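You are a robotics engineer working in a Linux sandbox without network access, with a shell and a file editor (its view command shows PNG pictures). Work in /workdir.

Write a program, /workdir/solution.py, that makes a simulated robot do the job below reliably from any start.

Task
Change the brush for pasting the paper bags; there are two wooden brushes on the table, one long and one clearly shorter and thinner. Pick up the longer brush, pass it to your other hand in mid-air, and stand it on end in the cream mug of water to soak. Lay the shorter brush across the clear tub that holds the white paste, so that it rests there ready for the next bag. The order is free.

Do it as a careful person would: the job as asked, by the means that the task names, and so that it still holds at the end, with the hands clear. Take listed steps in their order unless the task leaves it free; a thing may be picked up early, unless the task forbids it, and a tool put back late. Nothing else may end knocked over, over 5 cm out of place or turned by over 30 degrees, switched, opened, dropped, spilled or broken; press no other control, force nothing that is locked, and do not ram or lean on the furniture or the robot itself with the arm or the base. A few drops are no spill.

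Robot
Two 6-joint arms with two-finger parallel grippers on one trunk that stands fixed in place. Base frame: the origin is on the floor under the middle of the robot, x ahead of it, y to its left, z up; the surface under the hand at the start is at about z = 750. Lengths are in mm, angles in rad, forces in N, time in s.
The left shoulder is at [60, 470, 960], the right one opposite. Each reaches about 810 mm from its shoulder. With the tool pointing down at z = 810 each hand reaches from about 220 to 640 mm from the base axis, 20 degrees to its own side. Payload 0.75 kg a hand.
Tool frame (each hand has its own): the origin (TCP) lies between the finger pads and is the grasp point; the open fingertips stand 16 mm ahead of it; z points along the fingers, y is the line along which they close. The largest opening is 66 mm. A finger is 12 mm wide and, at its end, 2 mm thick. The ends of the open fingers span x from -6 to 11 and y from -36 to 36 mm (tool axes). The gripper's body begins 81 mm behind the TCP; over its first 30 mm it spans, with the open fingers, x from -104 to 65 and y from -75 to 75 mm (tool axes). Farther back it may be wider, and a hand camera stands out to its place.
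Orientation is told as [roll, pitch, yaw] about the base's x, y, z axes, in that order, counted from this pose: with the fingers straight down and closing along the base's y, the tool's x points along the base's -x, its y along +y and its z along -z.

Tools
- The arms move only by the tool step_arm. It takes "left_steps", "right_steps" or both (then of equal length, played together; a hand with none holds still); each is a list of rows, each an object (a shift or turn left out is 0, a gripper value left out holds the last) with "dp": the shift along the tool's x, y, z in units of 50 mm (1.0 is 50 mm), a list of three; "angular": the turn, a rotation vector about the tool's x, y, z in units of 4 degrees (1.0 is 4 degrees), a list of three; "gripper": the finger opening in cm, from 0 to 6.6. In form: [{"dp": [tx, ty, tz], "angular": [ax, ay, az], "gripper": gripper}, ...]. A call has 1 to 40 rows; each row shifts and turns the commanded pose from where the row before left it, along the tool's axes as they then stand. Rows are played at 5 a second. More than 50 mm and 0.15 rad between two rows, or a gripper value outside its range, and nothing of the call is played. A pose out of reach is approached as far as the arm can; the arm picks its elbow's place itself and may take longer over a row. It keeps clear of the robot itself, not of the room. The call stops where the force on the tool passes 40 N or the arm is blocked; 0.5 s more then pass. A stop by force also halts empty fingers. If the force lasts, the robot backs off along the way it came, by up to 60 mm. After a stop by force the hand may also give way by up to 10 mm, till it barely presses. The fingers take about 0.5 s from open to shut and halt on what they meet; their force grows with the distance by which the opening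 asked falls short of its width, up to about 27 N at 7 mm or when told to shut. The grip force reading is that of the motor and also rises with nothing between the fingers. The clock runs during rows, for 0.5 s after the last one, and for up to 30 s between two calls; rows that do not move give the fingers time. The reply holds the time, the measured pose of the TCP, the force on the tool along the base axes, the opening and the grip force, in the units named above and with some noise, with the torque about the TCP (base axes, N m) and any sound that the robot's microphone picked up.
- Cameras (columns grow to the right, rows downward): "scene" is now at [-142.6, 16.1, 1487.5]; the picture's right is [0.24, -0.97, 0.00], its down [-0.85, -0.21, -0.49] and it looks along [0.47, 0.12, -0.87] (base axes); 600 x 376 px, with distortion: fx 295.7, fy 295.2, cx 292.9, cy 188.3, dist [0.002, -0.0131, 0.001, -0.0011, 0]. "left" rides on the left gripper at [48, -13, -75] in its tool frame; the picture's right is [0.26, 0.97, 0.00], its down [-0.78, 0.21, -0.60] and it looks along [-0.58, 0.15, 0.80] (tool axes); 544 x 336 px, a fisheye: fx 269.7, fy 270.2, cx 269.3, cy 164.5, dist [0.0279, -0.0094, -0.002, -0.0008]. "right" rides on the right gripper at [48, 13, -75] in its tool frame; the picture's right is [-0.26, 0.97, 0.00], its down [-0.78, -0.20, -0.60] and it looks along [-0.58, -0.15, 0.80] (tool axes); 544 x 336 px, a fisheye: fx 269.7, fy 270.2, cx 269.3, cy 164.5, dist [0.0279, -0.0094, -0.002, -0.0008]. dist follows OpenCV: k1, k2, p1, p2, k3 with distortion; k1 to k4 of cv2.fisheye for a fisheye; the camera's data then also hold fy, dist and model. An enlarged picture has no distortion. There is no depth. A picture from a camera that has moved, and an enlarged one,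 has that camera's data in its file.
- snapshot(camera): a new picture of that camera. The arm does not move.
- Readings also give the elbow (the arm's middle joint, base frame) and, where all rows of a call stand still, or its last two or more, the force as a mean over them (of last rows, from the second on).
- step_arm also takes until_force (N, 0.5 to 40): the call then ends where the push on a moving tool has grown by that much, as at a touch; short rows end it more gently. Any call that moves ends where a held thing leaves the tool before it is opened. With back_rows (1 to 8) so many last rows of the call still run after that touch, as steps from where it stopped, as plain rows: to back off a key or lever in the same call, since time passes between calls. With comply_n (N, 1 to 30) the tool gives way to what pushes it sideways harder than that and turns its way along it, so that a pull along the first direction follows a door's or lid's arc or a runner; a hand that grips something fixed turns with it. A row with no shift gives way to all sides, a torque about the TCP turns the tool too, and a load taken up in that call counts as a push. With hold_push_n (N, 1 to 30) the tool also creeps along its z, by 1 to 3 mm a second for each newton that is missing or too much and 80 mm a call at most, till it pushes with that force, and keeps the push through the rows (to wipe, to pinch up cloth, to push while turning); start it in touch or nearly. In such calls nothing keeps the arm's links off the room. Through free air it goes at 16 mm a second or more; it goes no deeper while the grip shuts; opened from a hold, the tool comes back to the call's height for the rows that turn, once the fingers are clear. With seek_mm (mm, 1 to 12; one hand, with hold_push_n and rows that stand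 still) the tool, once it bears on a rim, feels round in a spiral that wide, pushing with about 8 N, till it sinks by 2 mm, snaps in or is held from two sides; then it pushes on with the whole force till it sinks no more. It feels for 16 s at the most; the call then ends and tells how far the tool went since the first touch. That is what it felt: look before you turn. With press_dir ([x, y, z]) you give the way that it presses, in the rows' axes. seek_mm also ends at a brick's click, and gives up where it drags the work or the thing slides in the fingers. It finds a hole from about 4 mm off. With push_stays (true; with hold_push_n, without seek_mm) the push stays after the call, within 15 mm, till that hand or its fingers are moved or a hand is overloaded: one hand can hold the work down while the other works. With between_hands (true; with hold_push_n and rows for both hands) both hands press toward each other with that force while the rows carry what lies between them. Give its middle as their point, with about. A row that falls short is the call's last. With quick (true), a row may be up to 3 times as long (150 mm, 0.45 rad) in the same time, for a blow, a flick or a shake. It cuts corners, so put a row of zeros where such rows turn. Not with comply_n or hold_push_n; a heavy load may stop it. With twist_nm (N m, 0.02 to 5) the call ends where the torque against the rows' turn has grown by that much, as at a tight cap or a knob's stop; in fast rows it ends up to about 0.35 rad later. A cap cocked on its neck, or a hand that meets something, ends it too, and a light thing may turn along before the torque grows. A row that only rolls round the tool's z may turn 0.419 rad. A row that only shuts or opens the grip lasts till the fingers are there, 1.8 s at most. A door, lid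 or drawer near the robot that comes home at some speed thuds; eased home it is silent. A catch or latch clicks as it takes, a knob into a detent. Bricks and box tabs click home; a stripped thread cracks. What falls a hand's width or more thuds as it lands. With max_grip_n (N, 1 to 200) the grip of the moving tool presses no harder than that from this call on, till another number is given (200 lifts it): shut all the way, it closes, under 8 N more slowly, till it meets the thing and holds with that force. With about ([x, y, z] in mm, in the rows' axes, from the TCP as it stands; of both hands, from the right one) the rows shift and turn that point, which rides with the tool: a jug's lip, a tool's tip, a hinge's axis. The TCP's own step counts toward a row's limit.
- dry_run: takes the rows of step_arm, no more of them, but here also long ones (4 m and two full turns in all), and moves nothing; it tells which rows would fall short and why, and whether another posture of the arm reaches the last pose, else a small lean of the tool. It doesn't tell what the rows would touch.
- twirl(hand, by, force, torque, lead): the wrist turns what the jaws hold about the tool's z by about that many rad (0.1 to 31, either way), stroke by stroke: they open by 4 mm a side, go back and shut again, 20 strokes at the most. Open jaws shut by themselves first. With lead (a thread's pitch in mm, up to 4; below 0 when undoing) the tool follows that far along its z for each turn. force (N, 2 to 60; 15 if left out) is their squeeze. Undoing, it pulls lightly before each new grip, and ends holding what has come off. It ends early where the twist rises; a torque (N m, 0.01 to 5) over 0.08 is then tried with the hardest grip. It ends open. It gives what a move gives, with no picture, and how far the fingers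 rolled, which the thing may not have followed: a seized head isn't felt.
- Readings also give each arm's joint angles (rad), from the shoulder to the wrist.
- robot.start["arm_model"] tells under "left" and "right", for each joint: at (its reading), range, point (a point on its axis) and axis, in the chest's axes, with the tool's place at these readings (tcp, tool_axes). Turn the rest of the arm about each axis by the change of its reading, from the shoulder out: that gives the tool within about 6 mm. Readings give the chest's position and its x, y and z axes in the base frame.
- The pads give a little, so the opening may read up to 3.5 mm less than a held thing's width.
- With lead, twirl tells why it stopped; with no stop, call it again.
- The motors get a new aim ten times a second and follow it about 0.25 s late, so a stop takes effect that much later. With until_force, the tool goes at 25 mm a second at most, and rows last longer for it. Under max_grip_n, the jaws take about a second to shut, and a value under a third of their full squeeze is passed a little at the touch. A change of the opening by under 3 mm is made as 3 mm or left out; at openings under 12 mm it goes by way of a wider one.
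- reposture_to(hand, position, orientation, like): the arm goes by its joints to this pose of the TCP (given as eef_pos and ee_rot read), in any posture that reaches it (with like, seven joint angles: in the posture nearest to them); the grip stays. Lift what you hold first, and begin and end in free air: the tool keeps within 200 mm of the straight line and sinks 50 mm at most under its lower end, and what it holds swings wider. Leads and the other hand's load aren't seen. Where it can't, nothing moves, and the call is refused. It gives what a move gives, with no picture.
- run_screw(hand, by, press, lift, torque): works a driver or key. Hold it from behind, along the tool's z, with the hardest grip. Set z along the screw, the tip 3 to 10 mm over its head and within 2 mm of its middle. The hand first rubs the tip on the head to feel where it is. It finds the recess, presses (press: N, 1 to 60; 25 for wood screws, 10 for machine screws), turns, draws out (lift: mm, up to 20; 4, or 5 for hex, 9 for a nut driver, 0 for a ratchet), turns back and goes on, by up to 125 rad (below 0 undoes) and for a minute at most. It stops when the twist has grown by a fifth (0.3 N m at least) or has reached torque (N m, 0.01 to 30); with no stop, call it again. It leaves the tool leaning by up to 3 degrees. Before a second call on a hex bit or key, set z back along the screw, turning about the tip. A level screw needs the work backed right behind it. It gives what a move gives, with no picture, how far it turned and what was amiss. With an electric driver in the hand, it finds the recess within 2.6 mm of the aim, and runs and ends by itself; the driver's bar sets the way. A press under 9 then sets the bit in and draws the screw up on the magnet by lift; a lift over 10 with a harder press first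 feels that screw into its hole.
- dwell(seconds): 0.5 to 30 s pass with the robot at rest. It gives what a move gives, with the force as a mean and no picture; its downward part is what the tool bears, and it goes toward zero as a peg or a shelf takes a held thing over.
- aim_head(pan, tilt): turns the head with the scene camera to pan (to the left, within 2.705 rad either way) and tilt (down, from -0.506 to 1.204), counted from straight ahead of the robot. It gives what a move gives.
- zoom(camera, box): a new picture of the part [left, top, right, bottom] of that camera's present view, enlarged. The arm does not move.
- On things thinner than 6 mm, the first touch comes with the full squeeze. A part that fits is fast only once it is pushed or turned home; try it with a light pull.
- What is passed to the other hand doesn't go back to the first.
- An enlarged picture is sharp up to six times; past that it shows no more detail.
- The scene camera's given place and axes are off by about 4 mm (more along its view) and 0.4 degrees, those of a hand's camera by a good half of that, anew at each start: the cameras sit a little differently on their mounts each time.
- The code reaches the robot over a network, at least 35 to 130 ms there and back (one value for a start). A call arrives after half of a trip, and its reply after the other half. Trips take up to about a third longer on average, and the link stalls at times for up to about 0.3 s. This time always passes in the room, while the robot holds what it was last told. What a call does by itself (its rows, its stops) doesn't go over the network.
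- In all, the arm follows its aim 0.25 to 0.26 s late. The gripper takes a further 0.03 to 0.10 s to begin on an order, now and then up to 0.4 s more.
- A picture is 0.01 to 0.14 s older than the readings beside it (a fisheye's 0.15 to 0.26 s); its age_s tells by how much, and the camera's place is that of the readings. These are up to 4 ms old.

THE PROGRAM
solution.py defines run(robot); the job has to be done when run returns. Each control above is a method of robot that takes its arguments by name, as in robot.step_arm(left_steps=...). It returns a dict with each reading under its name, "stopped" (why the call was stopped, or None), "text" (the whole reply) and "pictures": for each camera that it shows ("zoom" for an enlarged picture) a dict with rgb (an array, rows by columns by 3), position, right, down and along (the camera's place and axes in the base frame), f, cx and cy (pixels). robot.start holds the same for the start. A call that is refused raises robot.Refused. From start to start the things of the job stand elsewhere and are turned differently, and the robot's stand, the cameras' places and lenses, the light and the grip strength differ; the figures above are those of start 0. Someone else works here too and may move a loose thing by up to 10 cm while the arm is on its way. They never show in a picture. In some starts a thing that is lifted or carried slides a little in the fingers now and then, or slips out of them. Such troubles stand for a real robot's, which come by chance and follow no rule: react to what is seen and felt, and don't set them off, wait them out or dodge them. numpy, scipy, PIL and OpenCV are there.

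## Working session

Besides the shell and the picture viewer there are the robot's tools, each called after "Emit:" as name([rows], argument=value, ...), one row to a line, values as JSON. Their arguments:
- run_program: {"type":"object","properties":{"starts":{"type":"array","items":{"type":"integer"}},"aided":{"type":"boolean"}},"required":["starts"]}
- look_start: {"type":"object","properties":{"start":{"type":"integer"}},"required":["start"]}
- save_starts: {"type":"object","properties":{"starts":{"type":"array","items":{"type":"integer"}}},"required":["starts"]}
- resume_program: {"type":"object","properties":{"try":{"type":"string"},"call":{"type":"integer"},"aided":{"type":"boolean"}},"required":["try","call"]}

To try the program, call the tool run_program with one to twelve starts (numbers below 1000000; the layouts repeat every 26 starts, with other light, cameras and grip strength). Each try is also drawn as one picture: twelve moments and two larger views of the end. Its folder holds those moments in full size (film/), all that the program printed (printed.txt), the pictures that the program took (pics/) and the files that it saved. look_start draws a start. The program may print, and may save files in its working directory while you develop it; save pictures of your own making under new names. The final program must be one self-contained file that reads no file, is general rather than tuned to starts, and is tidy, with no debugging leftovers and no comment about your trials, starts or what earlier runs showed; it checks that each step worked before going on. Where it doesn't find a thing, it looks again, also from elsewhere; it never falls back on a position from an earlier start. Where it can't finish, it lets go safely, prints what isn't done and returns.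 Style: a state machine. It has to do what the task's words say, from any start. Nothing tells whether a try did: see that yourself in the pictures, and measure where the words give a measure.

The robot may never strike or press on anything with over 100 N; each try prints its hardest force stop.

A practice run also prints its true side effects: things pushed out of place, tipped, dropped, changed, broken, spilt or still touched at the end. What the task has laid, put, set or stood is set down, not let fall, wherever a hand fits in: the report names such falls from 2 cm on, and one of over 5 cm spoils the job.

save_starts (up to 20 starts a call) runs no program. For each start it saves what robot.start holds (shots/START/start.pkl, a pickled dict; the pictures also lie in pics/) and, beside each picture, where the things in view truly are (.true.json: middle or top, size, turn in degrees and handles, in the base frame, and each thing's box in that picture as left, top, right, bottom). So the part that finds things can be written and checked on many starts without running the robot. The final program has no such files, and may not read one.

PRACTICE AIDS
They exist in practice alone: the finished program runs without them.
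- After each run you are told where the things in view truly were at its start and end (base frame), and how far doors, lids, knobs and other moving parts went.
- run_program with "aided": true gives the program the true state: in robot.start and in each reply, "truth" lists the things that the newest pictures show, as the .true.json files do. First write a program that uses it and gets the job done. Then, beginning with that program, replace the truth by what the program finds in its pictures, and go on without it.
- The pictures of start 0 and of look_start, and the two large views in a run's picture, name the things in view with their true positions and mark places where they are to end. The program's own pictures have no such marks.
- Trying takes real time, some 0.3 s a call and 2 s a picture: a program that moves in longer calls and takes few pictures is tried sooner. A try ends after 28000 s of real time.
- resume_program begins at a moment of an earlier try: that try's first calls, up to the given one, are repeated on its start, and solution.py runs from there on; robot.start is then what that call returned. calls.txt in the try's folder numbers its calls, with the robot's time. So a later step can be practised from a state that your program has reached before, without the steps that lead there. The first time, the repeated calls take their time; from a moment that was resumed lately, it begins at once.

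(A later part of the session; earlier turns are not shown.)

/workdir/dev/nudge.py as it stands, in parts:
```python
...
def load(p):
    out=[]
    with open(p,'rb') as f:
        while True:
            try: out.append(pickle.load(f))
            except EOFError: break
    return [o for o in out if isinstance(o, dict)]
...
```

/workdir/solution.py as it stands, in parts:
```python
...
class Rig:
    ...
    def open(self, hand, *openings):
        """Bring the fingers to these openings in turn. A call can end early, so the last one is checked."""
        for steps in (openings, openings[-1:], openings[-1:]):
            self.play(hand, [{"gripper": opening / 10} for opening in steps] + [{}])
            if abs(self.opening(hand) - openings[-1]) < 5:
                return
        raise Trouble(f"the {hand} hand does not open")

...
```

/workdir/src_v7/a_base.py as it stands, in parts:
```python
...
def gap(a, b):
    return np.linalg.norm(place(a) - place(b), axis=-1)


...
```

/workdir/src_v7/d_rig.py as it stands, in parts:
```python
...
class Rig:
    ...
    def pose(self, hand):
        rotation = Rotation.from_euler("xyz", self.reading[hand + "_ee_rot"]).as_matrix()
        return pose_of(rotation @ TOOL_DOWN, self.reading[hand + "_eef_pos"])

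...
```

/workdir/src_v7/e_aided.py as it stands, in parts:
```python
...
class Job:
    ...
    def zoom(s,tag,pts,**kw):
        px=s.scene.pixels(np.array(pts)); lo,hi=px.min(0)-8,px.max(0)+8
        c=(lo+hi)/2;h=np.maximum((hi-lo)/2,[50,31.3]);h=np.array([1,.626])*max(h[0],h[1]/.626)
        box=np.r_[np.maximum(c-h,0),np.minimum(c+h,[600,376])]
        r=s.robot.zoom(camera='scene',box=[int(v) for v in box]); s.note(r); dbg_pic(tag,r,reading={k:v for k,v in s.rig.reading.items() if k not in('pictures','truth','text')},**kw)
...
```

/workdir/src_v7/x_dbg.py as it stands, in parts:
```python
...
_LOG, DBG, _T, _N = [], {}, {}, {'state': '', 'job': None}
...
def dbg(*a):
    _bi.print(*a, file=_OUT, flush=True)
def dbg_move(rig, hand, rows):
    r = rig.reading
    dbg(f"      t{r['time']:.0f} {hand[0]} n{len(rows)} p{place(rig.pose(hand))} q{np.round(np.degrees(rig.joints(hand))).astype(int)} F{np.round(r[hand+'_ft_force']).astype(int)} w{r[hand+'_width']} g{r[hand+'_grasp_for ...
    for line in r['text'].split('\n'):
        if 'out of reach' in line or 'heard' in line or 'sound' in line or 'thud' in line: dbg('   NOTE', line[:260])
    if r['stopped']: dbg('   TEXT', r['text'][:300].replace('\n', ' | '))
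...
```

View /workdir/dev/o3023.png

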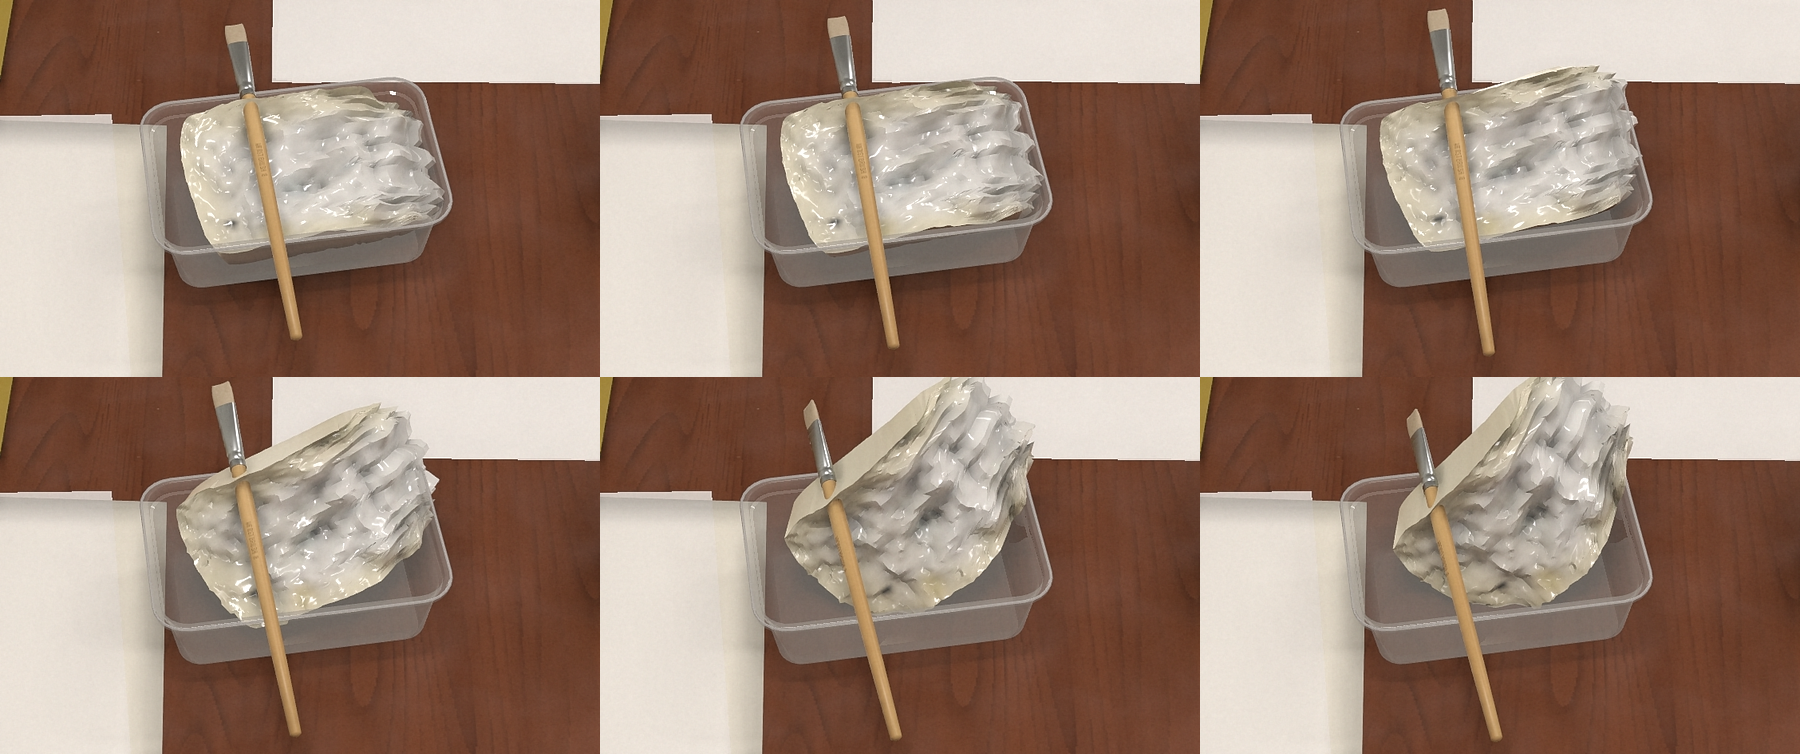

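```bash
cd /workdir && cat > dev/probe.py <<'EOF'
import numpy as np
from PIL import Image
def show(t, r):
    print(t, [(t['name'],t['centre'],t.get('yaw'),t.get('foot_top_z'),t.get('top_z')) for t in r.get('truth',[]) if t['name'] in ('narrow brush','starch paste')])
def run(robot):
    s = robot.start
    print({k: s[k] for k in ('time','left_eef_pos','left_ee_rot','left_ft_force','left_width')})
    t = s['time']
    for i in range(3):
        r = robot.zoom(camera='scene', box=[230,125,370,230]); show(t, r)
        Image.fromarray(r['pictures']['zoom']['rgb']).save(f'w{i}.png')
        r = robot.snapshot(camera='left'); show(t, r)
        Image.fromarray(r['pictures']['left']['rgb']).save(f'h{i}.png')
        if i < 2: t = robot.dwell(seconds=5)['time']
EOF
cp dev/probe.py solution.py; grep -h PASTE runs/048*/dbg.txt runs/047*/dbg.txt | head -40
```

```text
  PASTE ([424.0, 77.0, 769.0], 794.0)
  PASTE ([426.0, 75.0, 770.0], 794.0)
  PASTE ([273.0, 355.0, 769.0], 794.0)
  PASTE ([425.0, -175.0, 769.0], 794.0)
  PASTE ([425.0, -182.0, 770.0], 797.0)
  PASTE ([424.0, 77.0, 769.0], 794.0)
  PASTE ([474.0, 27.0, 769.0], 794.0)
  PASTE ([475.0, 26.0, 769.0], 794.0)
  PASTE ([374.0, 177.0, 769.0], 794.0)
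  PASTE ([375.0, 176.0, 769.0], 794.0)
  PASTE ([379.0, 171.0, 770.0], 797.0)
  PASTE ([273.0, 355.0, 769.0], 794.0)
  PASTE ([474.0, 27.0, 769.0], 794.0)
  PASTE ([475.0, 26.0, 769.0], 794.0)
```

Emit:
resume_program(try="049_start3023", call=87, aided=true)

```text
start 3023: the program ran to its end; ended at 154 s after 8 calls; force stops 0; side effects: narrow brush is still touched; picture: runs/052_start3023/film.png
truly, at the start (base frame, mm): paste brush middle [464.0, 13.0, 811.0], turned 64.0 degrees; mug middle [487.0, -227.0, 797.0], turned 168.0 degrees; narrow brush middle [320.0, -27.0, 755.0], turned -63.0 degrees; paste tub middle [479.0, 13.0, 778.0], turned -81.0 degrees; starch paste middle [474.0, 27.0, 769.0]; half-made paper bag middle [418.0, 308.0, 754.0]; card mat middle [425.0, 312.0, 750.0], its own corners [[288.0, 541.0, 750.0], [276.0, 88.0, 750.0], [559.0, 101.0, 750.0], [575.0, 518.0, 750.0]], 100% lying open; paper sheet under the former middle [416.0, 342.0, 751.0], its own corners [[263.0, 568.0, 750.0], [274.0, 99.0, 751.0], [569.0, 139.0, 751.0], [558.0, 560.0, 750.0]], 100% lying open; cardboard former middle [503.0, 309.0, 753.0], turned -90.0 degrees; bone folder middle [492.0, -339.0, 753.0], turned -18.0 degrees
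truly, at the end (base frame, mm): paste brush middle [547.0, -279.0, 899.0], turned 128.0 degrees; mug middle [487.0, -227.0, 797.0], turned 168.0 degrees; narrow brush middle [471.0, 32.0, 820.0], turned 10.0 degrees; paste tub middle [479.0, 14.0, 778.0], turned -81.0 degrees; starch paste middle [479.0, 22.0, 770.0]; cardboard former middle [503.0, 309.0, 753.0], turned -90.0 degrees; half-made paper bag middle [418.0, 308.0, 754.0]; card mat middle [425.0, 312.0, 750.0], its own corners [[288.0, 541.0, 750.0], [276.0, 88.0, 750.0], [559.0, 101.0, 750.0], [575.0, 518.0, 750.0]], 100% lying open; paper sheet under the former middle [416.0, 342.0, 751.0], its own corners [[263.0, 568.0, 750.0], [274.0, 99.0, 751.0], [569.0, 139.0, 751.0], [558.0, 560.0, 750.0]], 100% lying open; small paper sheet middle [782.0, 122.0, 751.0], its own corners [[705.0, 191.0, 751.0], [698.0, 62.0, 751.0], [858.0, 53.0, 751.0], [865.0, 183.0, 751.0]], 100% lying open; small paper sheet middle [783.0, 124.0, 751.0], its own corners [[703.0, 188.0, 751.0], [704.0, 58.0, 751.0], [864.0, 60.0, 751.0], [863.0, 190.0, 751.0]], 100% lying open; small paper sheet middle [785.0, 126.0, 751.0], its own corners [[704.0, 190.0, 751.0], [706.0, 60.0, 751.0], [866.0, 63.0, 751.0], [864.0, 193.0, 751.0]], 100% lying open; small paper sheet middle [788.0, 119.0, 750.0], its own corners [[710.0, 187.0, 750.0], [706.0, 57.0, 750.0], [865.0, 52.0, 750.0], [870.0, 181.0, 750.0]], 100% lying open; small paper sheet middle [789.0, 126.0, 750.0], its own corners [[706.0, 186.0, 750.0], [712.0, 57.0, 750.0], [872.0, 65.0, 750.0], [865.0, 195.0, 750.0]], 100% lying open; spare blank middle [734.0, -178.0, 751.0], its own corners [[599.0, 31.0, 751.0], [604.0, -389.0, 751.0], [869.0, -387.0, 751.0], [864.0, 33.0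, 751.0]], 100% lying open; spare blank middle [731.0, -184.0, 751.0], its own corners [[601.0, 28.0, 751.0], [596.0, -392.0, 751.0], [861.0, -395.0, 751.0], [866.0, 25.0, 751.0]], 100% lying open
{'time': 141.9, 'left_eef_pos': [474.8, 33.3, 837.9], 'left_ee_rot': [-0.288, -0.176, 0.203], 'left_ft_force': [3.6, -1.7, 5.7], 'left_width': 8.3}
141.9 [('narrow brush', [472.0, 32.0, 824.0], 10.0, [810.0, 838.0], None), ('starch paste', [479.0, 22.0, 770.0], None, None, 796.0)]
141.9 [('narrow brush', [472.0, 32.0, 824.0], 10.0, [810.0, 838.0], None), ('starch paste', [479.0, 22.0, 770.0], None, None, 796.0)]
147.8 [('narrow brush', [471.0, 32.0, 822.0], 10.0, [808.0, 836.0], None), ('starch paste', [479.0, 22.0, 770.0], None, None, 796.0)]
147.8 [('narrow brush', [471.0, 32.0, 822.0], 10.0, [808.0, 836.0], None), ('starch paste', [479.0, 22.0, 770.0], None, None, 796.0)]
153.8 [('narrow brush', [471.0, 32.0, 820.0], 10.0, [806.0, 835.0], None), ('starch paste', [479.0, 22.0, 770.0], None, None, 796.0)]
153.8 [('narrow brush', [471.0, 32.0, 820.0], 10.0, [805.0, 835.0], None), ('starch paste', [479.0, 22.0, 770.0], None, None, 796.0)]
```

Emit:
resume_program(try="049_start3023", call=88, aided=true)

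```text
start 3023: the program ran to its end; ended at 156 s after 8 calls; force stops 0; side effects: narrow brush is still touched; picture: runs/053_start3023/film.png
truly, at the start (base frame, mm): paste brush middle [464.0, 13.0, 811.0], turned 64.0 degrees; mug middle [487.0, -227.0, 797.0], turned 168.0 degrees; narrow brush middle [320.0, -27.0, 755.0], turned -63.0 degrees; paste tub middle [479.0, 13.0, 778.0], turned -81.0 degrees; starch paste middle [474.0, 27.0, 769.0]; half-made paper bag middle [418.0, 308.0, 754.0]; card mat middle [425.0, 312.0, 750.0], its own corners [[288.0, 541.0, 750.0], [276.0, 88.0, 750.0], [559.0, 101.0, 750.0], [575.0, 518.0, 750.0]], 100% lying open; paper sheet under the former middle [416.0, 342.0, 751.0], its own corners [[263.0, 568.0, 750.0], [274.0, 99.0, 751.0], [569.0, 139.0, 751.0], [558.0, 560.0, 750.0]], 100% lying open; cardboard former middle [503.0, 309.0, 753.0], turned -90.0 degrees; bone folder middle [492.0, -339.0, 753.0], turned -18.0 degrees
truly, at the end (base frame, mm): paste brush middle [547.0, -279.0, 899.0], turned 128.0 degrees; mug middle [487.0, -227.0, 797.0], turned 168.0 degrees; narrow brush middle [468.0, 32.0, 809.0], turned 10.0 degrees; paste tub middle [478.0, 14.0, 777.0], turned -81.0 degrees; starch paste middle [480.0, 18.0, 771.0]; cardboard former middle [503.0, 309.0, 753.0], turned -90.0 degrees; half-made paper bag middle [418.0, 308.0, 754.0]; card mat middle [425.0, 312.0, 750.0], its own corners [[288.0, 541.0, 750.0], [276.0, 88.0, 750.0], [559.0, 101.0, 750.0], [575.0, 518.0, 750.0]], 100% lying open; paper sheet under the former middle [416.0, 342.0, 751.0], its own corners [[263.0, 568.0, 750.0], [274.0, 99.0, 751.0], [569.0, 139.0, 751.0], [558.0, 560.0, 750.0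]], 100% lying open; small paper sheet middle [782.0, 122.0, 751.0], its own corners [[705.0, 191.0, 751.0], [698.0, 62.0, 751.0], [858.0, 53.0, 751.0], [865.0, 183.0, 751.0]], 100% lying open; small paper sheet middle [783.0, 124.0, 751.0], its own corners [[703.0, 188.0, 751.0], [704.0, 58.0, 751.0], [864.0, 60.0, 751.0], [863.0, 190.0, 751.0]], 100% lying open; small paper sheet middle [785.0, 126.0, 751.0], its own corners [[704.0, 190.0, 751.0], [706.0, 60.0, 751.0], [866.0, 63.0, 751.0], [864.0, 193.0, 751.0]], 100% lying open; small paper sheet middle [788.0, 119.0, 750.0], its own corners [[710.0, 187.0, 750.0], [706.0, 57.0, 750.0], [865.0, 52.0, 750.0], [870.0, 181.0, 750.0]], 100% lying open; small paper sheet middle [789.0, 126.0, 750.0], its own corners [[706.0, 186.0, 750.0], [712.0, 57.0, 750.0], [872.0, 65.0, 750.0], [865.0, 195.0, 750.0]], 100% lying open; spare blank middle [734.0, -178.0, 751.0], its own corners [[599.0, 31.0, 751.0], [604.0, -389.0, 751.0], [869.0, -387.0, 751.0], [864.0, 33.0, 751.0]], 100% lying open; spare blank middle [731.0, -184.0, 751.0], its own corners [[601.0, 28.0, 751.0], [596.0, -392.0, 751.0], [861.0, -395.0, 751.0], [866.0, 25.0, 751.0]], 100% lying open
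{'time': 143.7, 'left_eef_pos': [471.4, 33.9, 825.3], 'left_ee_rot': [-0.28, -0.162, 0.196], 'left_ft_force': [-2.6, 4.5, 5.0], 'left_width': 8.3}
143.7 [('narrow brush', [468.0, 33.0, 811.0], 10.0, [803.0, 819.0], None), ('starch paste', [480.0, 20.0, 771.0], None, None, 798.0)]
143.7 [('narrow brush', [468.0, 33.0, 811.0], 10.0, [803.0, 819.0], None), ('starch paste', [480.0, 20.0, 771.0], None, None, 798.0)]
149.6 [('narrow brush', [468.0, 33.0, 810.0], 10.0, [803.0, 816.0], None), ('starch paste', [481.0, 19.0, 771.0], None, None, 799.0)]
149.6 [('narrow brush', [468.0, 33.0, 809.0], 10.0, [803.0, 816.0], None), ('starch paste', [481.0, 19.0, 771.0], None, None, 799.0)]
155.6 [('narrow brush', [468.0, 32.0, 809.0], 10.0, [803.0, 816.0], None), ('starch paste', [480.0, 18.0, 771.0], None, None, 799.0)]
155.6 [('narrow brush', [468.0, 32.0, 809.0], 10.0, [803.0, 816.0], None), ('starch paste', [480.0, 18.0, 771.0], None, None, 799.0)]
```

Emit:
resume_program(try="049_start3023", call=89, aided=true)

```text
start 3023: the program ran to its end; ended at 158 s after 8 calls; force stops 0; side effects: narrow brush does not stay where it was left; picture: runs/054_start3023/film.png
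truly, at the start (base frame, mm): paste brush middle [464.0, 13.0, 811.0], turned 64.0 degrees; mug middle [487.0, -227.0, 797.0], turned 168.0 degrees; narrow brush middle [320.0, -27.0, 755.0], turned -63.0 degrees; paste tub middle [479.0, 13.0, 778.0], turned -81.0 degrees; starch paste middle [474.0, 27.0, 769.0]; half-made paper bag middle [418.0, 308.0, 754.0]; card mat middle [425.0, 312.0, 750.0], its own corners [[288.0, 541.0, 750.0], [276.0, 88.0, 750.0], [559.0, 101.0, 750.0], [575.0, 518.0, 750.0]], 100% lying open; paper sheet under the former middle [416.0, 342.0, 751.0], its own corners [[263.0, 568.0, 750.0], [274.0, 99.0, 751.0], [569.0, 139.0, 751.0], [558.0, 560.0, 750.0]], 100% lying open; cardboard former middle [503.0, 309.0, 753.0], turned -90.0 degrees; bone folder middle [492.0, -339.0, 753.0], turned -18.0 degrees
truly, at the end (base frame, mm): paste brush middle [547.0, -279.0, 899.0], turned 128.0 degrees; mug middle [487.0, -227.0, 797.0], turned 168.0 degrees; narrow brush middle [462.0, 33.0, 815.0], turned 8.0 degrees; paste tub middle [479.0, 14.0, 778.0], turned -81.0 degrees; starch paste middle [494.0, 4.0, 780.0]; cardboard former middle [503.0, 309.0, 753.0], turned -90.0 degrees; half-made paper bag middle [418.0, 308.0, 754.0]; card mat middle [425.0, 312.0, 750.0], its own corners [[288.0, 541.0, 750.0], [276.0, 88.0, 750.0], [559.0, 101.0, 750.0], [575.0, 518.0, 750.0]], 100% lying open; paper sheet under the former middle [416.0, 342.0, 751.0], its own corners [[263.0, 568.0, 750.0], [274.0, 99.0, 751.0], [569.0, 139.0, 751.0], [558.0, 560.0, 750.0]], 100% lying open; small paper sheet middle [782.0, 122.0, 751.0], its own corners [[705.0, 191.0, 751.0], [698.0, 62.0, 751.0], [858.0, 53.0, 751.0], [865.0, 183.0, 751.0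]], 100% lying open; small paper sheet middle [783.0, 124.0, 751.0], its own corners [[703.0, 188.0, 751.0], [704.0, 58.0, 751.0], [864.0, 60.0, 751.0], [863.0, 190.0, 751.0]], 100% lying open; small paper sheet middle [785.0, 126.0, 751.0], its own corners [[704.0, 190.0, 751.0], [706.0, 60.0, 751.0], [866.0, 63.0, 751.0], [864.0, 193.0, 751.0]], 100% lying open; small paper sheet middle [788.0, 119.0, 750.0], its own corners [[710.0, 187.0, 750.0], [706.0, 57.0, 750.0], [865.0, 52.0, 750.0], [870.0, 181.0, 750.0]], 100% lying open; small paper sheet middle [789.0, 126.0, 750.0], its own corners [[706.0, 186.0, 750.0], [712.0, 57.0, 750.0], [872.0, 65.0, 750.0], [865.0, 195.0, 750.0]], 100% lying open; spare blank middle [734.0, -178.0, 751.0], its own corners [[599.0, 31.0, 751.0], [604.0, -389.0, 751.0], [869.0, -387.0, 751.0], [864.0, 33.0, 751.0]], 100% lying open; spare blank middle [731.0, -184.0, 751.0], its own corners [[601.0, 28.0, 751.0], [596.0, -392.0, 751.0], [861.0, -395.0, 751.0], [866.0, 25.0, 751.0]], 100% lying open
{'time': 146.2, 'left_eef_pos': [471.4, 34.6, 825.3], 'left_ee_rot': [-0.276, -0.164, 0.196], 'left_ft_force': [-0.2, 2.4, 0.0], 'left_width': 24.5}
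146.2 [('narrow brush', [468.0, 32.0, 810.0], 10.0, [805.0, 816.0], None), ('starch paste', [482.0, 17.0, 771.0], None, None, 801.0)]
146.2 [('narrow brush', [468.0, 32.0, 810.0], 10.0, [805.0, 816.0], None), ('starch paste', [482.0, 16.0, 771.0], None, None, 801.0)]
152.1 [('narrow brush', [468.0, 32.0, 810.0], 10.0, [805.0, 816.0], None), ('starch paste', [485.0, 8.0, 773.0], None, None, 809.0)]
152.1 [('narrow brush', [468.0, 32.0, 810.0], 10.0, [805.0, 816.0], None), ('starch paste', [485.0, 8.0, 774.0], None, None, 809.0)]
158.1 [('narrow brush', [462.0, 32.0, 815.0], 8.0, [797.0, 833.0], None), ('starch paste', [493.0, 4.0, 780.0], None, None, 823.0)]
158.1 [('narrow brush', [462.0, 33.0, 815.0], 8.0, [797.0, 834.0], None), ('starch paste', [494.0, 4.0, 780.0], None, None, 823.0)]
```

```bash
cd /workdir && cp solution_final_v3.py solution.py; python3 - <<'EOF'
from PIL import Image
ims=[Image.open(f'/workdir/runs/{r}_start3023/{n}.png').resize((480,320)) for r in ('052','053','054') for n in ('w0','w2','h0','h2')]
w,h=ims[0].size; o=Image.new('RGB',(w*4,h*3))
for i,m in enumerate(ims): o.paste(m,((i%4)*w,(i//4)*h))
o.save('/workdir/dev/o3023.png')
EOF
```

```text
(no output)
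```

View /workdir/dev/o3023.png

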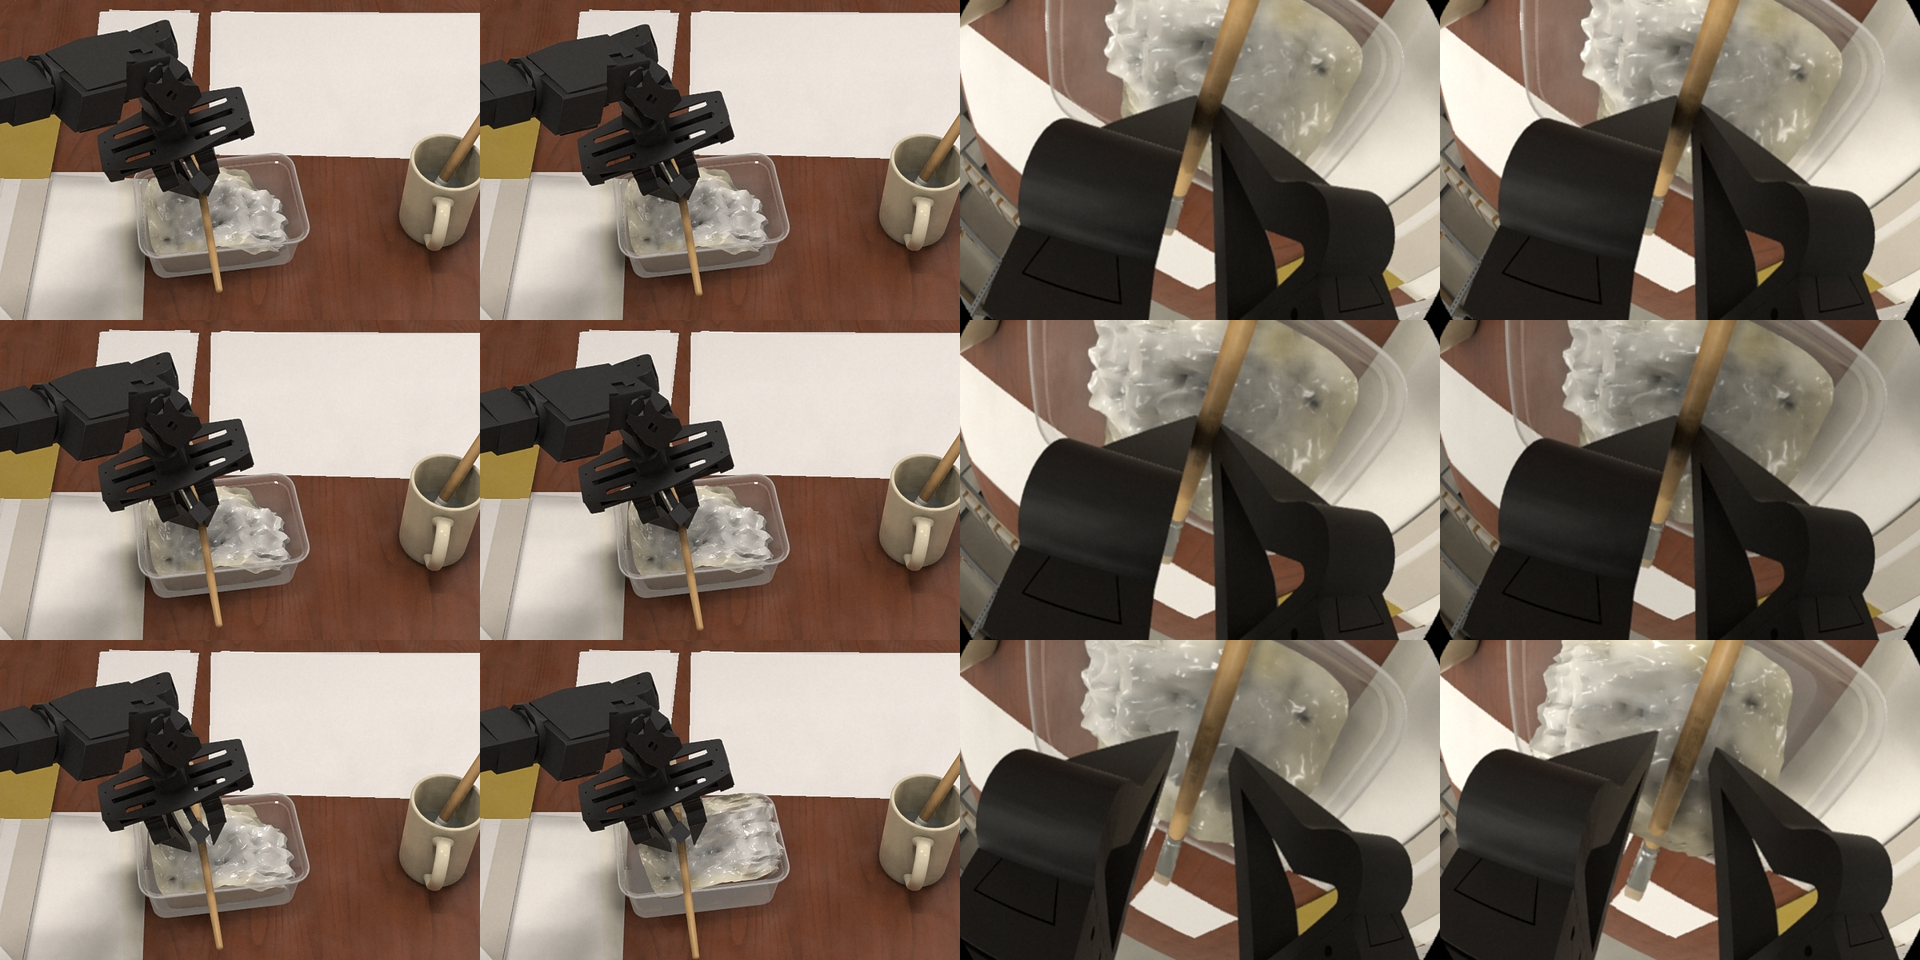

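```bash
cd /workdir && cat > dev/paste.py <<'EOF'
import sys, glob, pickle, numpy as np
first=int(sys.argv[1]); lim=float(sys.argv[2])
n=0
for f in sorted(glob.glob('/workdir/runs/*/log.pkl')):
    run=f.split('/')[-2]
    if int(run[:3])<first: continue
    L=[]
    with open(f,'rb') as h:
        while True:
            try: e=pickle.load(h)
            except EOFError: break
            if isinstance(e,dict): L.append(e)
            elif isinstance(e,list): L+=e
    seq=[]
    for i,e in enumerate(L):
        p=[t for t in e.get('paste',[])] or [t for t in e['truth'] if t['name']=='starch paste']
        if p: seq.append((i,e['tag'],p[0]['centre']))
    if seq: n+=1; print(run,seq[:3])
print(n)
EOF
python3 dev/paste.py 30 0 | tail -3
python3 - <<'EOF'
import glob,re,numpy as np
for f in sorted(glob.glob('/workdir/runs/0[2-9]*/dbg.txt')):
    st=None; seq=[]; k=0
    for l in open(f):
        if l.startswith('STATE'): st=l.split()[1]; k=0
        if 'pic#' in l: k+=1
        m=re.match(r'  PASTE \(\[(.*?)\], (\S+)\)',l)
        if m: seq.append((st,k,np.array(eval(m[1])),float(m[2])))
    if seq:
        d=[f"{s[0]}#{s[1]}:{np.linalg.norm(s[2]-seq[0][2]):.0f}/{s[3]:.0f}" for s in seq[1:]]
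        print(f.split('/')[-2], *d)
EOF
```

```text
0
035_start144 pass_on#0:8/797 survey#0:9/798
035_start149 pass_on#0:9/797 survey#0:14/801
035_start160
035_start176 survey#0:1/794
035_start177 pass_on#0:1/794 survey#0:22/806
035_start185
037_start210 pass_on#0:2/794 survey#0:9/798
037_start211
037_start214 pass_on#0:1/794 survey#0:8/796
037_start217 pass_on#0:7/797 survey#0:13/802
037_start219 pass_on#0:1/794 survey#0:5/795
037_start221
037_start222 pass_on#0:3/794
037_start227 pass_on#0:3/794 survey#0:12/799
037_start228 pass_on#0:1/794
037_start229 pass_on#0:3/794 survey#0:4/794
037_start232
037_start233 pass_on#0:7/796 survey#0:9/798
038_start234 pass_on#0:8/797
038_start235 pass_on#0:1/794
038_start238
038_start239
038_start241 pass_on#0:1/794
038_start242
038_start246
038_start260 pass_on#0:8/797
041_start1023 pass_on#0:1/794 survey#0:4/795
041_start1030
043_start1038
044_start1017
044_start1023 pass_on#0:5/797 survey#0:7/799
044_start246
047_start2005
047_start2017 pass_on#0:1/794
048_start2002 pass_on#0:3/794
048_start2005
048_start2011 survey#0:7/797
048_start2014
048_start2017 pass_on#0:1/794
048_start2021 pass_on#0:1/794 survey#0:8/797
```

```bash
cd /workdir && sed -n 327,366p src/b_find.py; python3 - <<'EOF'
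p='/workdir/src/x_dbg.py'; s=open(p).read()
s=s.replace('''    for line in r['text'].split('\\n'):''','''    if _N['state'] in ('pick_long', 'lay_narrow') and _N['job'].tub is not None and gap(rig.pose(hand), _N['job'].tub) < 260:
        tr = r.get('truth', [])
        if not any(t['name'] == 'starch paste' for t in tr): tr = rig.robot.snapshot(camera='scene').get('truth', [])
        dbg('        NOW', *[f"{t['name'][-5:]} {np.array(t['centre']).astype(int)} {t.get('yaw', '')} {t.get('foot_top_z', t.get('top_z'))}" for t in tr if t['name'] in ('starch paste', 'paste tub', 'paste brush' if _N['state'] == 'pick_long' else 'narrow brush')])
    for line in r['text'].split('\\n'):''')
open(p,'w').write(s)
EOF
./build.sh
```

```text
class Eyes:
    """Takes the pictures."""

    def __init__(self, robot):
        self.robot, pictures = robot, robot.start["pictures"]
        self.casts = {camera: colour_cast(picture["rgb"]) for camera, picture in pictures.items()}
        self.size = np.array(pictures["scene"]["rgb"].shape[1::-1])
        self.scene = View(pictures["scene"], 1.0)

    def aim(self, pan, tilt):
        self.robot.aim_head(pan=float(pan), tilt=float(tilt))
        ahead, left, up = (turn(Z, pan) @ turn(Y, tilt))[:3, :3].T
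        self.scene.eye, self.scene.axes = NECK + NECK_TO_EYE * heading(pan), np.array([-left, -up, ahead])

    def enlarged(self, middle, width):
        half = self.size / 2 * min(width / self.size[0], 1)
        middle = np.clip(middle, half, self.size - half)
        reply = self.robot.zoom(camera="scene", box=[int(edge) for edge in np.r_[middle - half, middle + half]])
        dbg_pic("zoom", reply)  #DBG
        return reply["pictures"]["zoom"]

    def overview(self, pan, tilt):
        self.aim(pan, tilt)
        parts = [self.enlarged(self.size / 2 + (right, down), 206) for right in (-100, 100) for down in (-85, 40)]
        return View(stitched(parts), self.casts["scene"])

    def close_up(self, points, aside=0.0):
        """A picture that holds the points. Turning the head aside from them shifts the camera, as for stereo."""
        x, y, z = (points.min(0) + points.max(0)) / 2 - NECK
        self.aim(np.arctan2(y, x) + aside, min(np.arctan2(-z, np.hypot(x, y) - NECK_TO_EYE), 0.95))
        pixels = self.scene.pixels(points)
        low, high = pixels.min(0) - 10, pixels.max(0) + 10
        width = max(100, *(high - low) * self.size[0] / self.size)
        return View(self.enlarged((low + high) / 2, width), self.casts["scene"])

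    def from_hand(self, hand):
        reply = self.robot.snapshot(camera=hand)
        dbg_pic(hand, reply)  #DBG
        return View(reply["pictures"][hand], self.casts[hand])

1680 ../solution.py
```

Emit:
run_program(starts=[3023,149,177,217], aided=true)

```text
start 3023: the program ran to its end; ended at 148 s after 92 calls; force stops 0; side effects: none; picture: runs/055_start3023/film.png
truly, at the start (base frame, mm): paste brush middle [464.0, 13.0, 811.0], turned 64.0 degrees; mug middle [487.0, -227.0, 797.0], turned 168.0 degrees; narrow brush middle [320.0, -27.0, 755.0], turned -63.0 degrees; paste tub middle [479.0, 13.0, 778.0], turned -81.0 degrees; starch paste middle [474.0, 27.0, 769.0]; half-made paper bag middle [418.0, 308.0, 754.0]; card mat middle [425.0, 312.0, 750.0], its own corners [[288.0, 541.0, 750.0], [276.0, 88.0, 750.0], [559.0, 101.0, 750.0], [575.0, 518.0, 750.0]], 100% lying open; paper sheet under the former middle [416.0, 342.0, 751.0], its own corners [[263.0, 568.0, 750.0], [274.0, 99.0, 751.0], [569.0, 139.0, 751.0], [558.0, 560.0, 750.0]], 100% lying open; cardboard former middle [503.0, 309.0, 753.0], turned -90.0 degrees; bone folder middle [492.0, -339.0, 753.0], turned -18.0 degrees
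truly, at the end (base frame, mm): paste brush middle [548.0, -279.0, 898.0], turned 129.0 degrees; mug middle [487.0, -227.0, 797.0], turned 168.0 degrees; narrow brush middle [468.0, 31.0, 810.0], turned 10.0 degrees; paste tub middle [479.0, 14.0, 778.0], turned -81.0 degrees; paper sheet under the former middle [416.0, 342.0, 751.0], its own corners [[263.0, 568.0, 750.0], [274.0, 99.0, 751.0], [569.0, 139.0, 751.0], [558.0, 560.0, 750.0]], 100% lying open; half-made paper bag middle [418.0, 308.0, 754.0]; card mat middle [425.0, 312.0, 750.0], its own corners [[288.0, 541.0, 750.0], [276.0, 88.0, 750.0], [559.0, 101.0, 750.0], [575.0, 518.0, 750.0]], 100% lying open; bone folder middle [492.0, -339.0, 753.0], turned -18.0 degrees; cardboard former middle [503.0, 309.0, 753.0], turned -90.0 degrees; paper bag middle [525.0, 661.0, 752.0]; paper bag middle [550.0, 700.0, 782.0]; paper bag middle [528.0, 708.0, 775.0]; paper bag middle [529.0, 703.0, 771.0]; paper bag middle [528.0, 700.0, 768.0]; paper bag middle [523.0, 699.0, 764.0]; paper bag middle [542.0, 705.0, 778.0]
Done.

start 149: the program ran to its end; ended at 154 s after 93 calls; force stops 0; side effects: none; picture: runs/055_start149/film.png
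truly, at the start (base frame, mm): paste brush middle [364.0, 163.0, 811.0], turned 64.0 degrees; mug middle [379.0, -80.0, 797.0], turned -177.0 degrees; narrow brush middle [216.0, -20.0, 755.0], turned -78.0 degrees; paste tub middle [379.0, 163.0, 778.0], turned -81.0 degrees; starch paste middle [374.0, 177.0, 769.0]; half-made paper bag middle [318.0, 458.0, 754.0]; cardboard former middle [403.0, 459.0, 753.0], turned -90.0 degrees; card mat middle [325.0, 462.0, 750.0], its own corners [[188.0, 691.0, 750.0], [176.0, 238.0, 750.0], [459.0, 251.0, 750.0], [475.0, 668.0, 750.0]], 100% lying open; paper sheet under the former middle [316.0, 492.0, 751.0], its own corners [[163.0, 718.0, 750.0], [174.0, 249.0, 751.0], [469.0, 289.0, 751.0], [458.0, 710.0, 750.0]], 100% lying open; bone folder middle [392.0, -189.0, 753.0], turned -18.0 degrees; small paper sheet middle [682.0, 272.0, 751.0], its own corners [[605.0, 341.0, 751.0], [598.0, 212.0, 751.0], [758.0, 203.0, 751.0], [765.0, 333.0, 751.0]], 100% lying open; small paper sheet middle [683.0, 274.0, 751.0], its own corners [[603.0, 338.0, 751.0], [604.0, 208.0, 751.0], [764.0, 210.0, 751.0], [763.0, 340.0, 751.0]], 100% lying open; small paper sheet middle [685.0, 276.0, 751.0], its own corners [[604.0, 340.0, 751.0], [606.0, 210.0, 751.0], [766.0, 213.0, 751.0], [764.0, 343.0, 751.0]], 100% lying open
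truly, at the end (base frame, mm): paste brush middle [444.0, -125.0, 902.0], turned 136.0 degrees; mug middle [379.0, -80.0, 797.0], turned -177.0 degrees; narrow brush middle [368.0, 165.0, 810.0], turned 9.0 degrees; paste tub middle [379.0, 164.0, 778.0], turned -81.0 degrees; half-made paper bag middle [318.0, 458.0, 754.0]; card mat middle [325.0, 462.0, 750.0], its own corners [[188.0, 691.0, 750.0], [176.0, 238.0, 750.0], [459.0, 251.0, 750.0], [475.0, 668.0, 750.0]], 100% lying open; paper sheet under the former middle [316.0, 492.0, 751.0], its own corners [[163.0, 718.0, 750.0], [174.0, 249.0, 751.0], [469.0, 289.0, 751.0], [458.0, 710.0, 750.0]], 100% lying open; cardboard former middle [403.0, 459.0, 753.0], turned -90.0 degrees; starch paste middle [379.0, 171.0, 770.0]; bone folder middle [392.0, -189.0, 753.0], turned -18.0 degrees
Done.

start 177: the program ran to its end; ended at 155 s after 90 calls; force stops 0; side effects: none; picture: runs/055_start177/film.png
truly, at the start (base frame, mm): paste brush middle [414.0, 163.0, 811.0], turned 64.0 degrees; mug middle [475.0, -87.0, 797.0], turned -176.0 degrees; narrow brush middle [243.0, 82.0, 755.0], turned 109.0 degrees; paste tub middle [429.0, 164.0, 778.0], turned -81.0 degrees; bone folder middle [442.0, -189.0, 753.0], turned -18.0 degrees; starch paste middle [424.0, 177.0, 769.0]; half-made paper bag middle [368.0, 458.0, 754.0]; card mat middle [375.0, 462.0, 750.0], its own corners [[238.0, 691.0, 750.0], [226.0, 238.0, 750.0], [509.0, 251.0, 750.0], [525.0, 668.0, 750.0]], 100% lying open; paper sheet under the former middle [366.0, 492.0, 751.0], its own corners [[213.0, 718.0, 750.0], [224.0, 249.0, 751.0], [519.0, 289.0, 751.0], [508.0, 710.0, 750.0]], 100% lying open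; cardboard former middle [453.0, 459.0, 753.0], turned -90.0 degrees; spare blank middle [681.0, -34.0, 751.0], its own corners [[551.0, 178.0, 751.0], [546.0, -242.0, 751.0], [811.0, -245.0, 751.0], [816.0, 175.0, 751.0]], 100% lying open; spare blank middle [683.0, -37.0, 752.0], its own corners [[555.0, 175.0, 752.0], [546.0, -245.0, 752.0], [811.0, -250.0, 752.0], [820.0, 170.0, 752.0]], 100% lying open; spare blank middle [683.0, -35.0, 750.0], its own corners [[556.0, 178.0, 750.0], [546.0, -242.0, 750.0], [811.0, -248.0, 751.0], [821.0, 171.0, 750.0]], 100% lying open; spare blank middle [684.0, -28.0, 751.0], its own corners [[549.0, 181.0, 751.0], [554.0, -239.0, 751.0], [819.0, -236.0, 751.0], [814.0, 184.0, 751.0]], 100% lying open; spare blank middle [687.0, -40.0, 750.0], its own corners [[550.0, 167.0, 750.0], [561.0, -253.0, 750.0], [825.0, -246.0, 750.0], [814.0, 174.0, 750.0]], 100% lying open; spare blank middle [689.0, -28.0, 751.0], its own corners [[553.0, 180.0, 751.0], [560.0, -240.0, 751.0], [825.0, -235.0, 751.0], [818.0, 185.0, 751.0]], 100% lying open
truly, at the end (base frame, mm): paste brush middle [555.0, -105.0, 901.0], turned 161.0 degrees; mug middle [475.0, -87.0, 797.0], turned -176.0 degrees; narrow brush middle [409.0, 162.0, 810.0], turned 9.0 degrees; paste tub middle [429.0, 164.0, 778.0], turned -81.0 degrees; half-made paper bag middle [368.0, 458.0, 754.0]; paper sheet under the former middle [366.0, 492.0, 751.0], its own corners [[213.0, 718.0, 750.0], [224.0, 249.0, 751.0], [519.0, 289.0, 751.0], [508.0, 710.0, 750.0]], 100% lying open; card mat middle [375.0, 462.0, 750.0], its own corners [[238.0, 691.0, 750.0], [226.0, 238.0, 750.0], [509.0, 251.0, 750.0], [525.0, 668.0, 750.0]], 100% lying open; cardboard former middle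 [453.0, 459.0, 753.0], turned -90.0 degrees; starch paste middle [430.0, 171.0, 770.0]
Done.

start 217: the program ran to its end; ended at 149 s after 94 calls; force stops 0; side effects: none; picture: runs/055_start217/film.png
truly, at the start (base frame, mm): paste brush middle [408.0, -178.0, 811.0], turned 19.0 degrees; mug middle [258.0, -360.0, 797.0], turned -135.0 degrees; narrow brush middle [257.0, -181.0, 755.0], turned 50.0 degrees; paste tub middle [419.0, -187.0, 778.0], turned -126.0 degrees; starch paste middle [425.0, -175.0, 769.0]; bone folder middle [179.0, -446.0, 753.0], turned -63.0 degrees; spare blank middle [456.0, -509.0, 752.0], its own corners [[516.0, -268.0, 752.0], [213.0, -559.0, 752.0], [397.0, -750.0, 752.0], [700.0, -459.0, 752.0]], 100% lying open; spare blank middle [458.0, -505.0, 751.0], its own corners [[516.0, -264.0, 751.0], [215.0, -557.0, 751.0], [400.0, -747.0, 751.0], [701.0, -454.0, 751.0]], 100% lying open; spare blank middle [458.0, -508.0, 750.0], its own corners [[519.0, -267.0, 750.0], [215.0, -557.0, 750.0], [398.0, -749.0, 751.0], [702.0, -459.0, 750.0]], 100% lying open; spare blank middle [464.0, -503.0, 751.0], its own corners [[516.0, -261.0, 751.0], [223.0, -561.0, 751.0], [412.0, -746.0, 751.0], [706.0, -446.0, 751.0]], 100% lying open; spare blank middle [458.0, -514.0, 750.0], its own corners [[506.0, -271.0, 750.0], [217.0, -575.0, 750.0], [410.0, -758.0, 750.0], [699.0, -453.0, 750.0]], 100% lying open; spare blank middle [468.0, -507.0, 751.0], its own corners [[518.0, -264.0, 751.0], [226.0, -566.0, 751.0], [417.0, -750.0, 751.0], [709.0, -448.0, 751.0]], 100% lying open; half-made paper bag middle [584.0, 64.0, 754.0]; card mat middle [592.0, 62.0, 750.0], its own corners [[657.0, 320.0, 750.0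], [328.0, 8.0, 750.0], [538.0, -182.0, 750.0], [844.0, 101.0, 750.0]], 100% lying open; paper sheet under the former middle [606.0, 89.0, 751.0], its own corners [[658.0, 357.0, 750.0], [335.0, 18.0, 751.0], [572.0, -162.0, 751.0], [861.0, 143.0, 750.0]], 100% lying open
truly, at the end (base frame, mm): paste brush middle [336.0, -348.0, 904.0], turned 175.0 degrees; mug middle [258.0, -360.0, 797.0], turned -135.0 degrees; narrow brush middle [410.0, -180.0, 810.0], turned -35.0 degrees; paste tub middle [419.0, -187.0, 778.0], turned -126.0 degrees; spare blank middle [456.0, -509.0, 752.0], its own corners [[516.0, -268.0, 752.0], [213.0, -559.0, 752.0], [397.0, -750.0, 752.0], [700.0, -459.0, 752.0]], 100% lying open; spare blank middle [458.0, -505.0, 751.0], its own corners [[516.0, -264.0, 751.0], [215.0, -557.0, 751.0], [400.0, -747.0, 751.0], [701.0, -454.0, 751.0]], 100% lying open; spare blank middle [458.0, -508.0, 750.0], its own corners [[519.0, -267.0, 750.0], [215.0, -557.0, 750.0], [398.0, -749.0, 751.0], [702.0, -459.0, 750.0]], 100% lying open; spare blank middle [458.0, -514.0, 750.0], its own corners [[506.0, -271.0, 750.0], [217.0, -575.0, 750.0], [410.0, -758.0, 750.0], [699.0, -453.0, 750.0]], 100% lying open; spare blank middle [464.0, -503.0, 751.0], its own corners [[516.0, -261.0, 751.0], [223.0, -561.0, 751.0], [412.0, -746.0, 751.0], [706.0, -446.0, 751.0]], 100% lying open; spare blank middle [468.0, -507.0, 751.0], its own corners [[518.0, -264.0, 751.0], [226.0, -566.0, 751.0], [417.0, -750.0, 751.0], [709.0, -448.0, 751.0]], 100% lying open; bone folder middle [179.0, -446.0, 753.0], turned -63.0 degrees; starch paste middle [420.0, -193.0, 772.0]
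Done.
```

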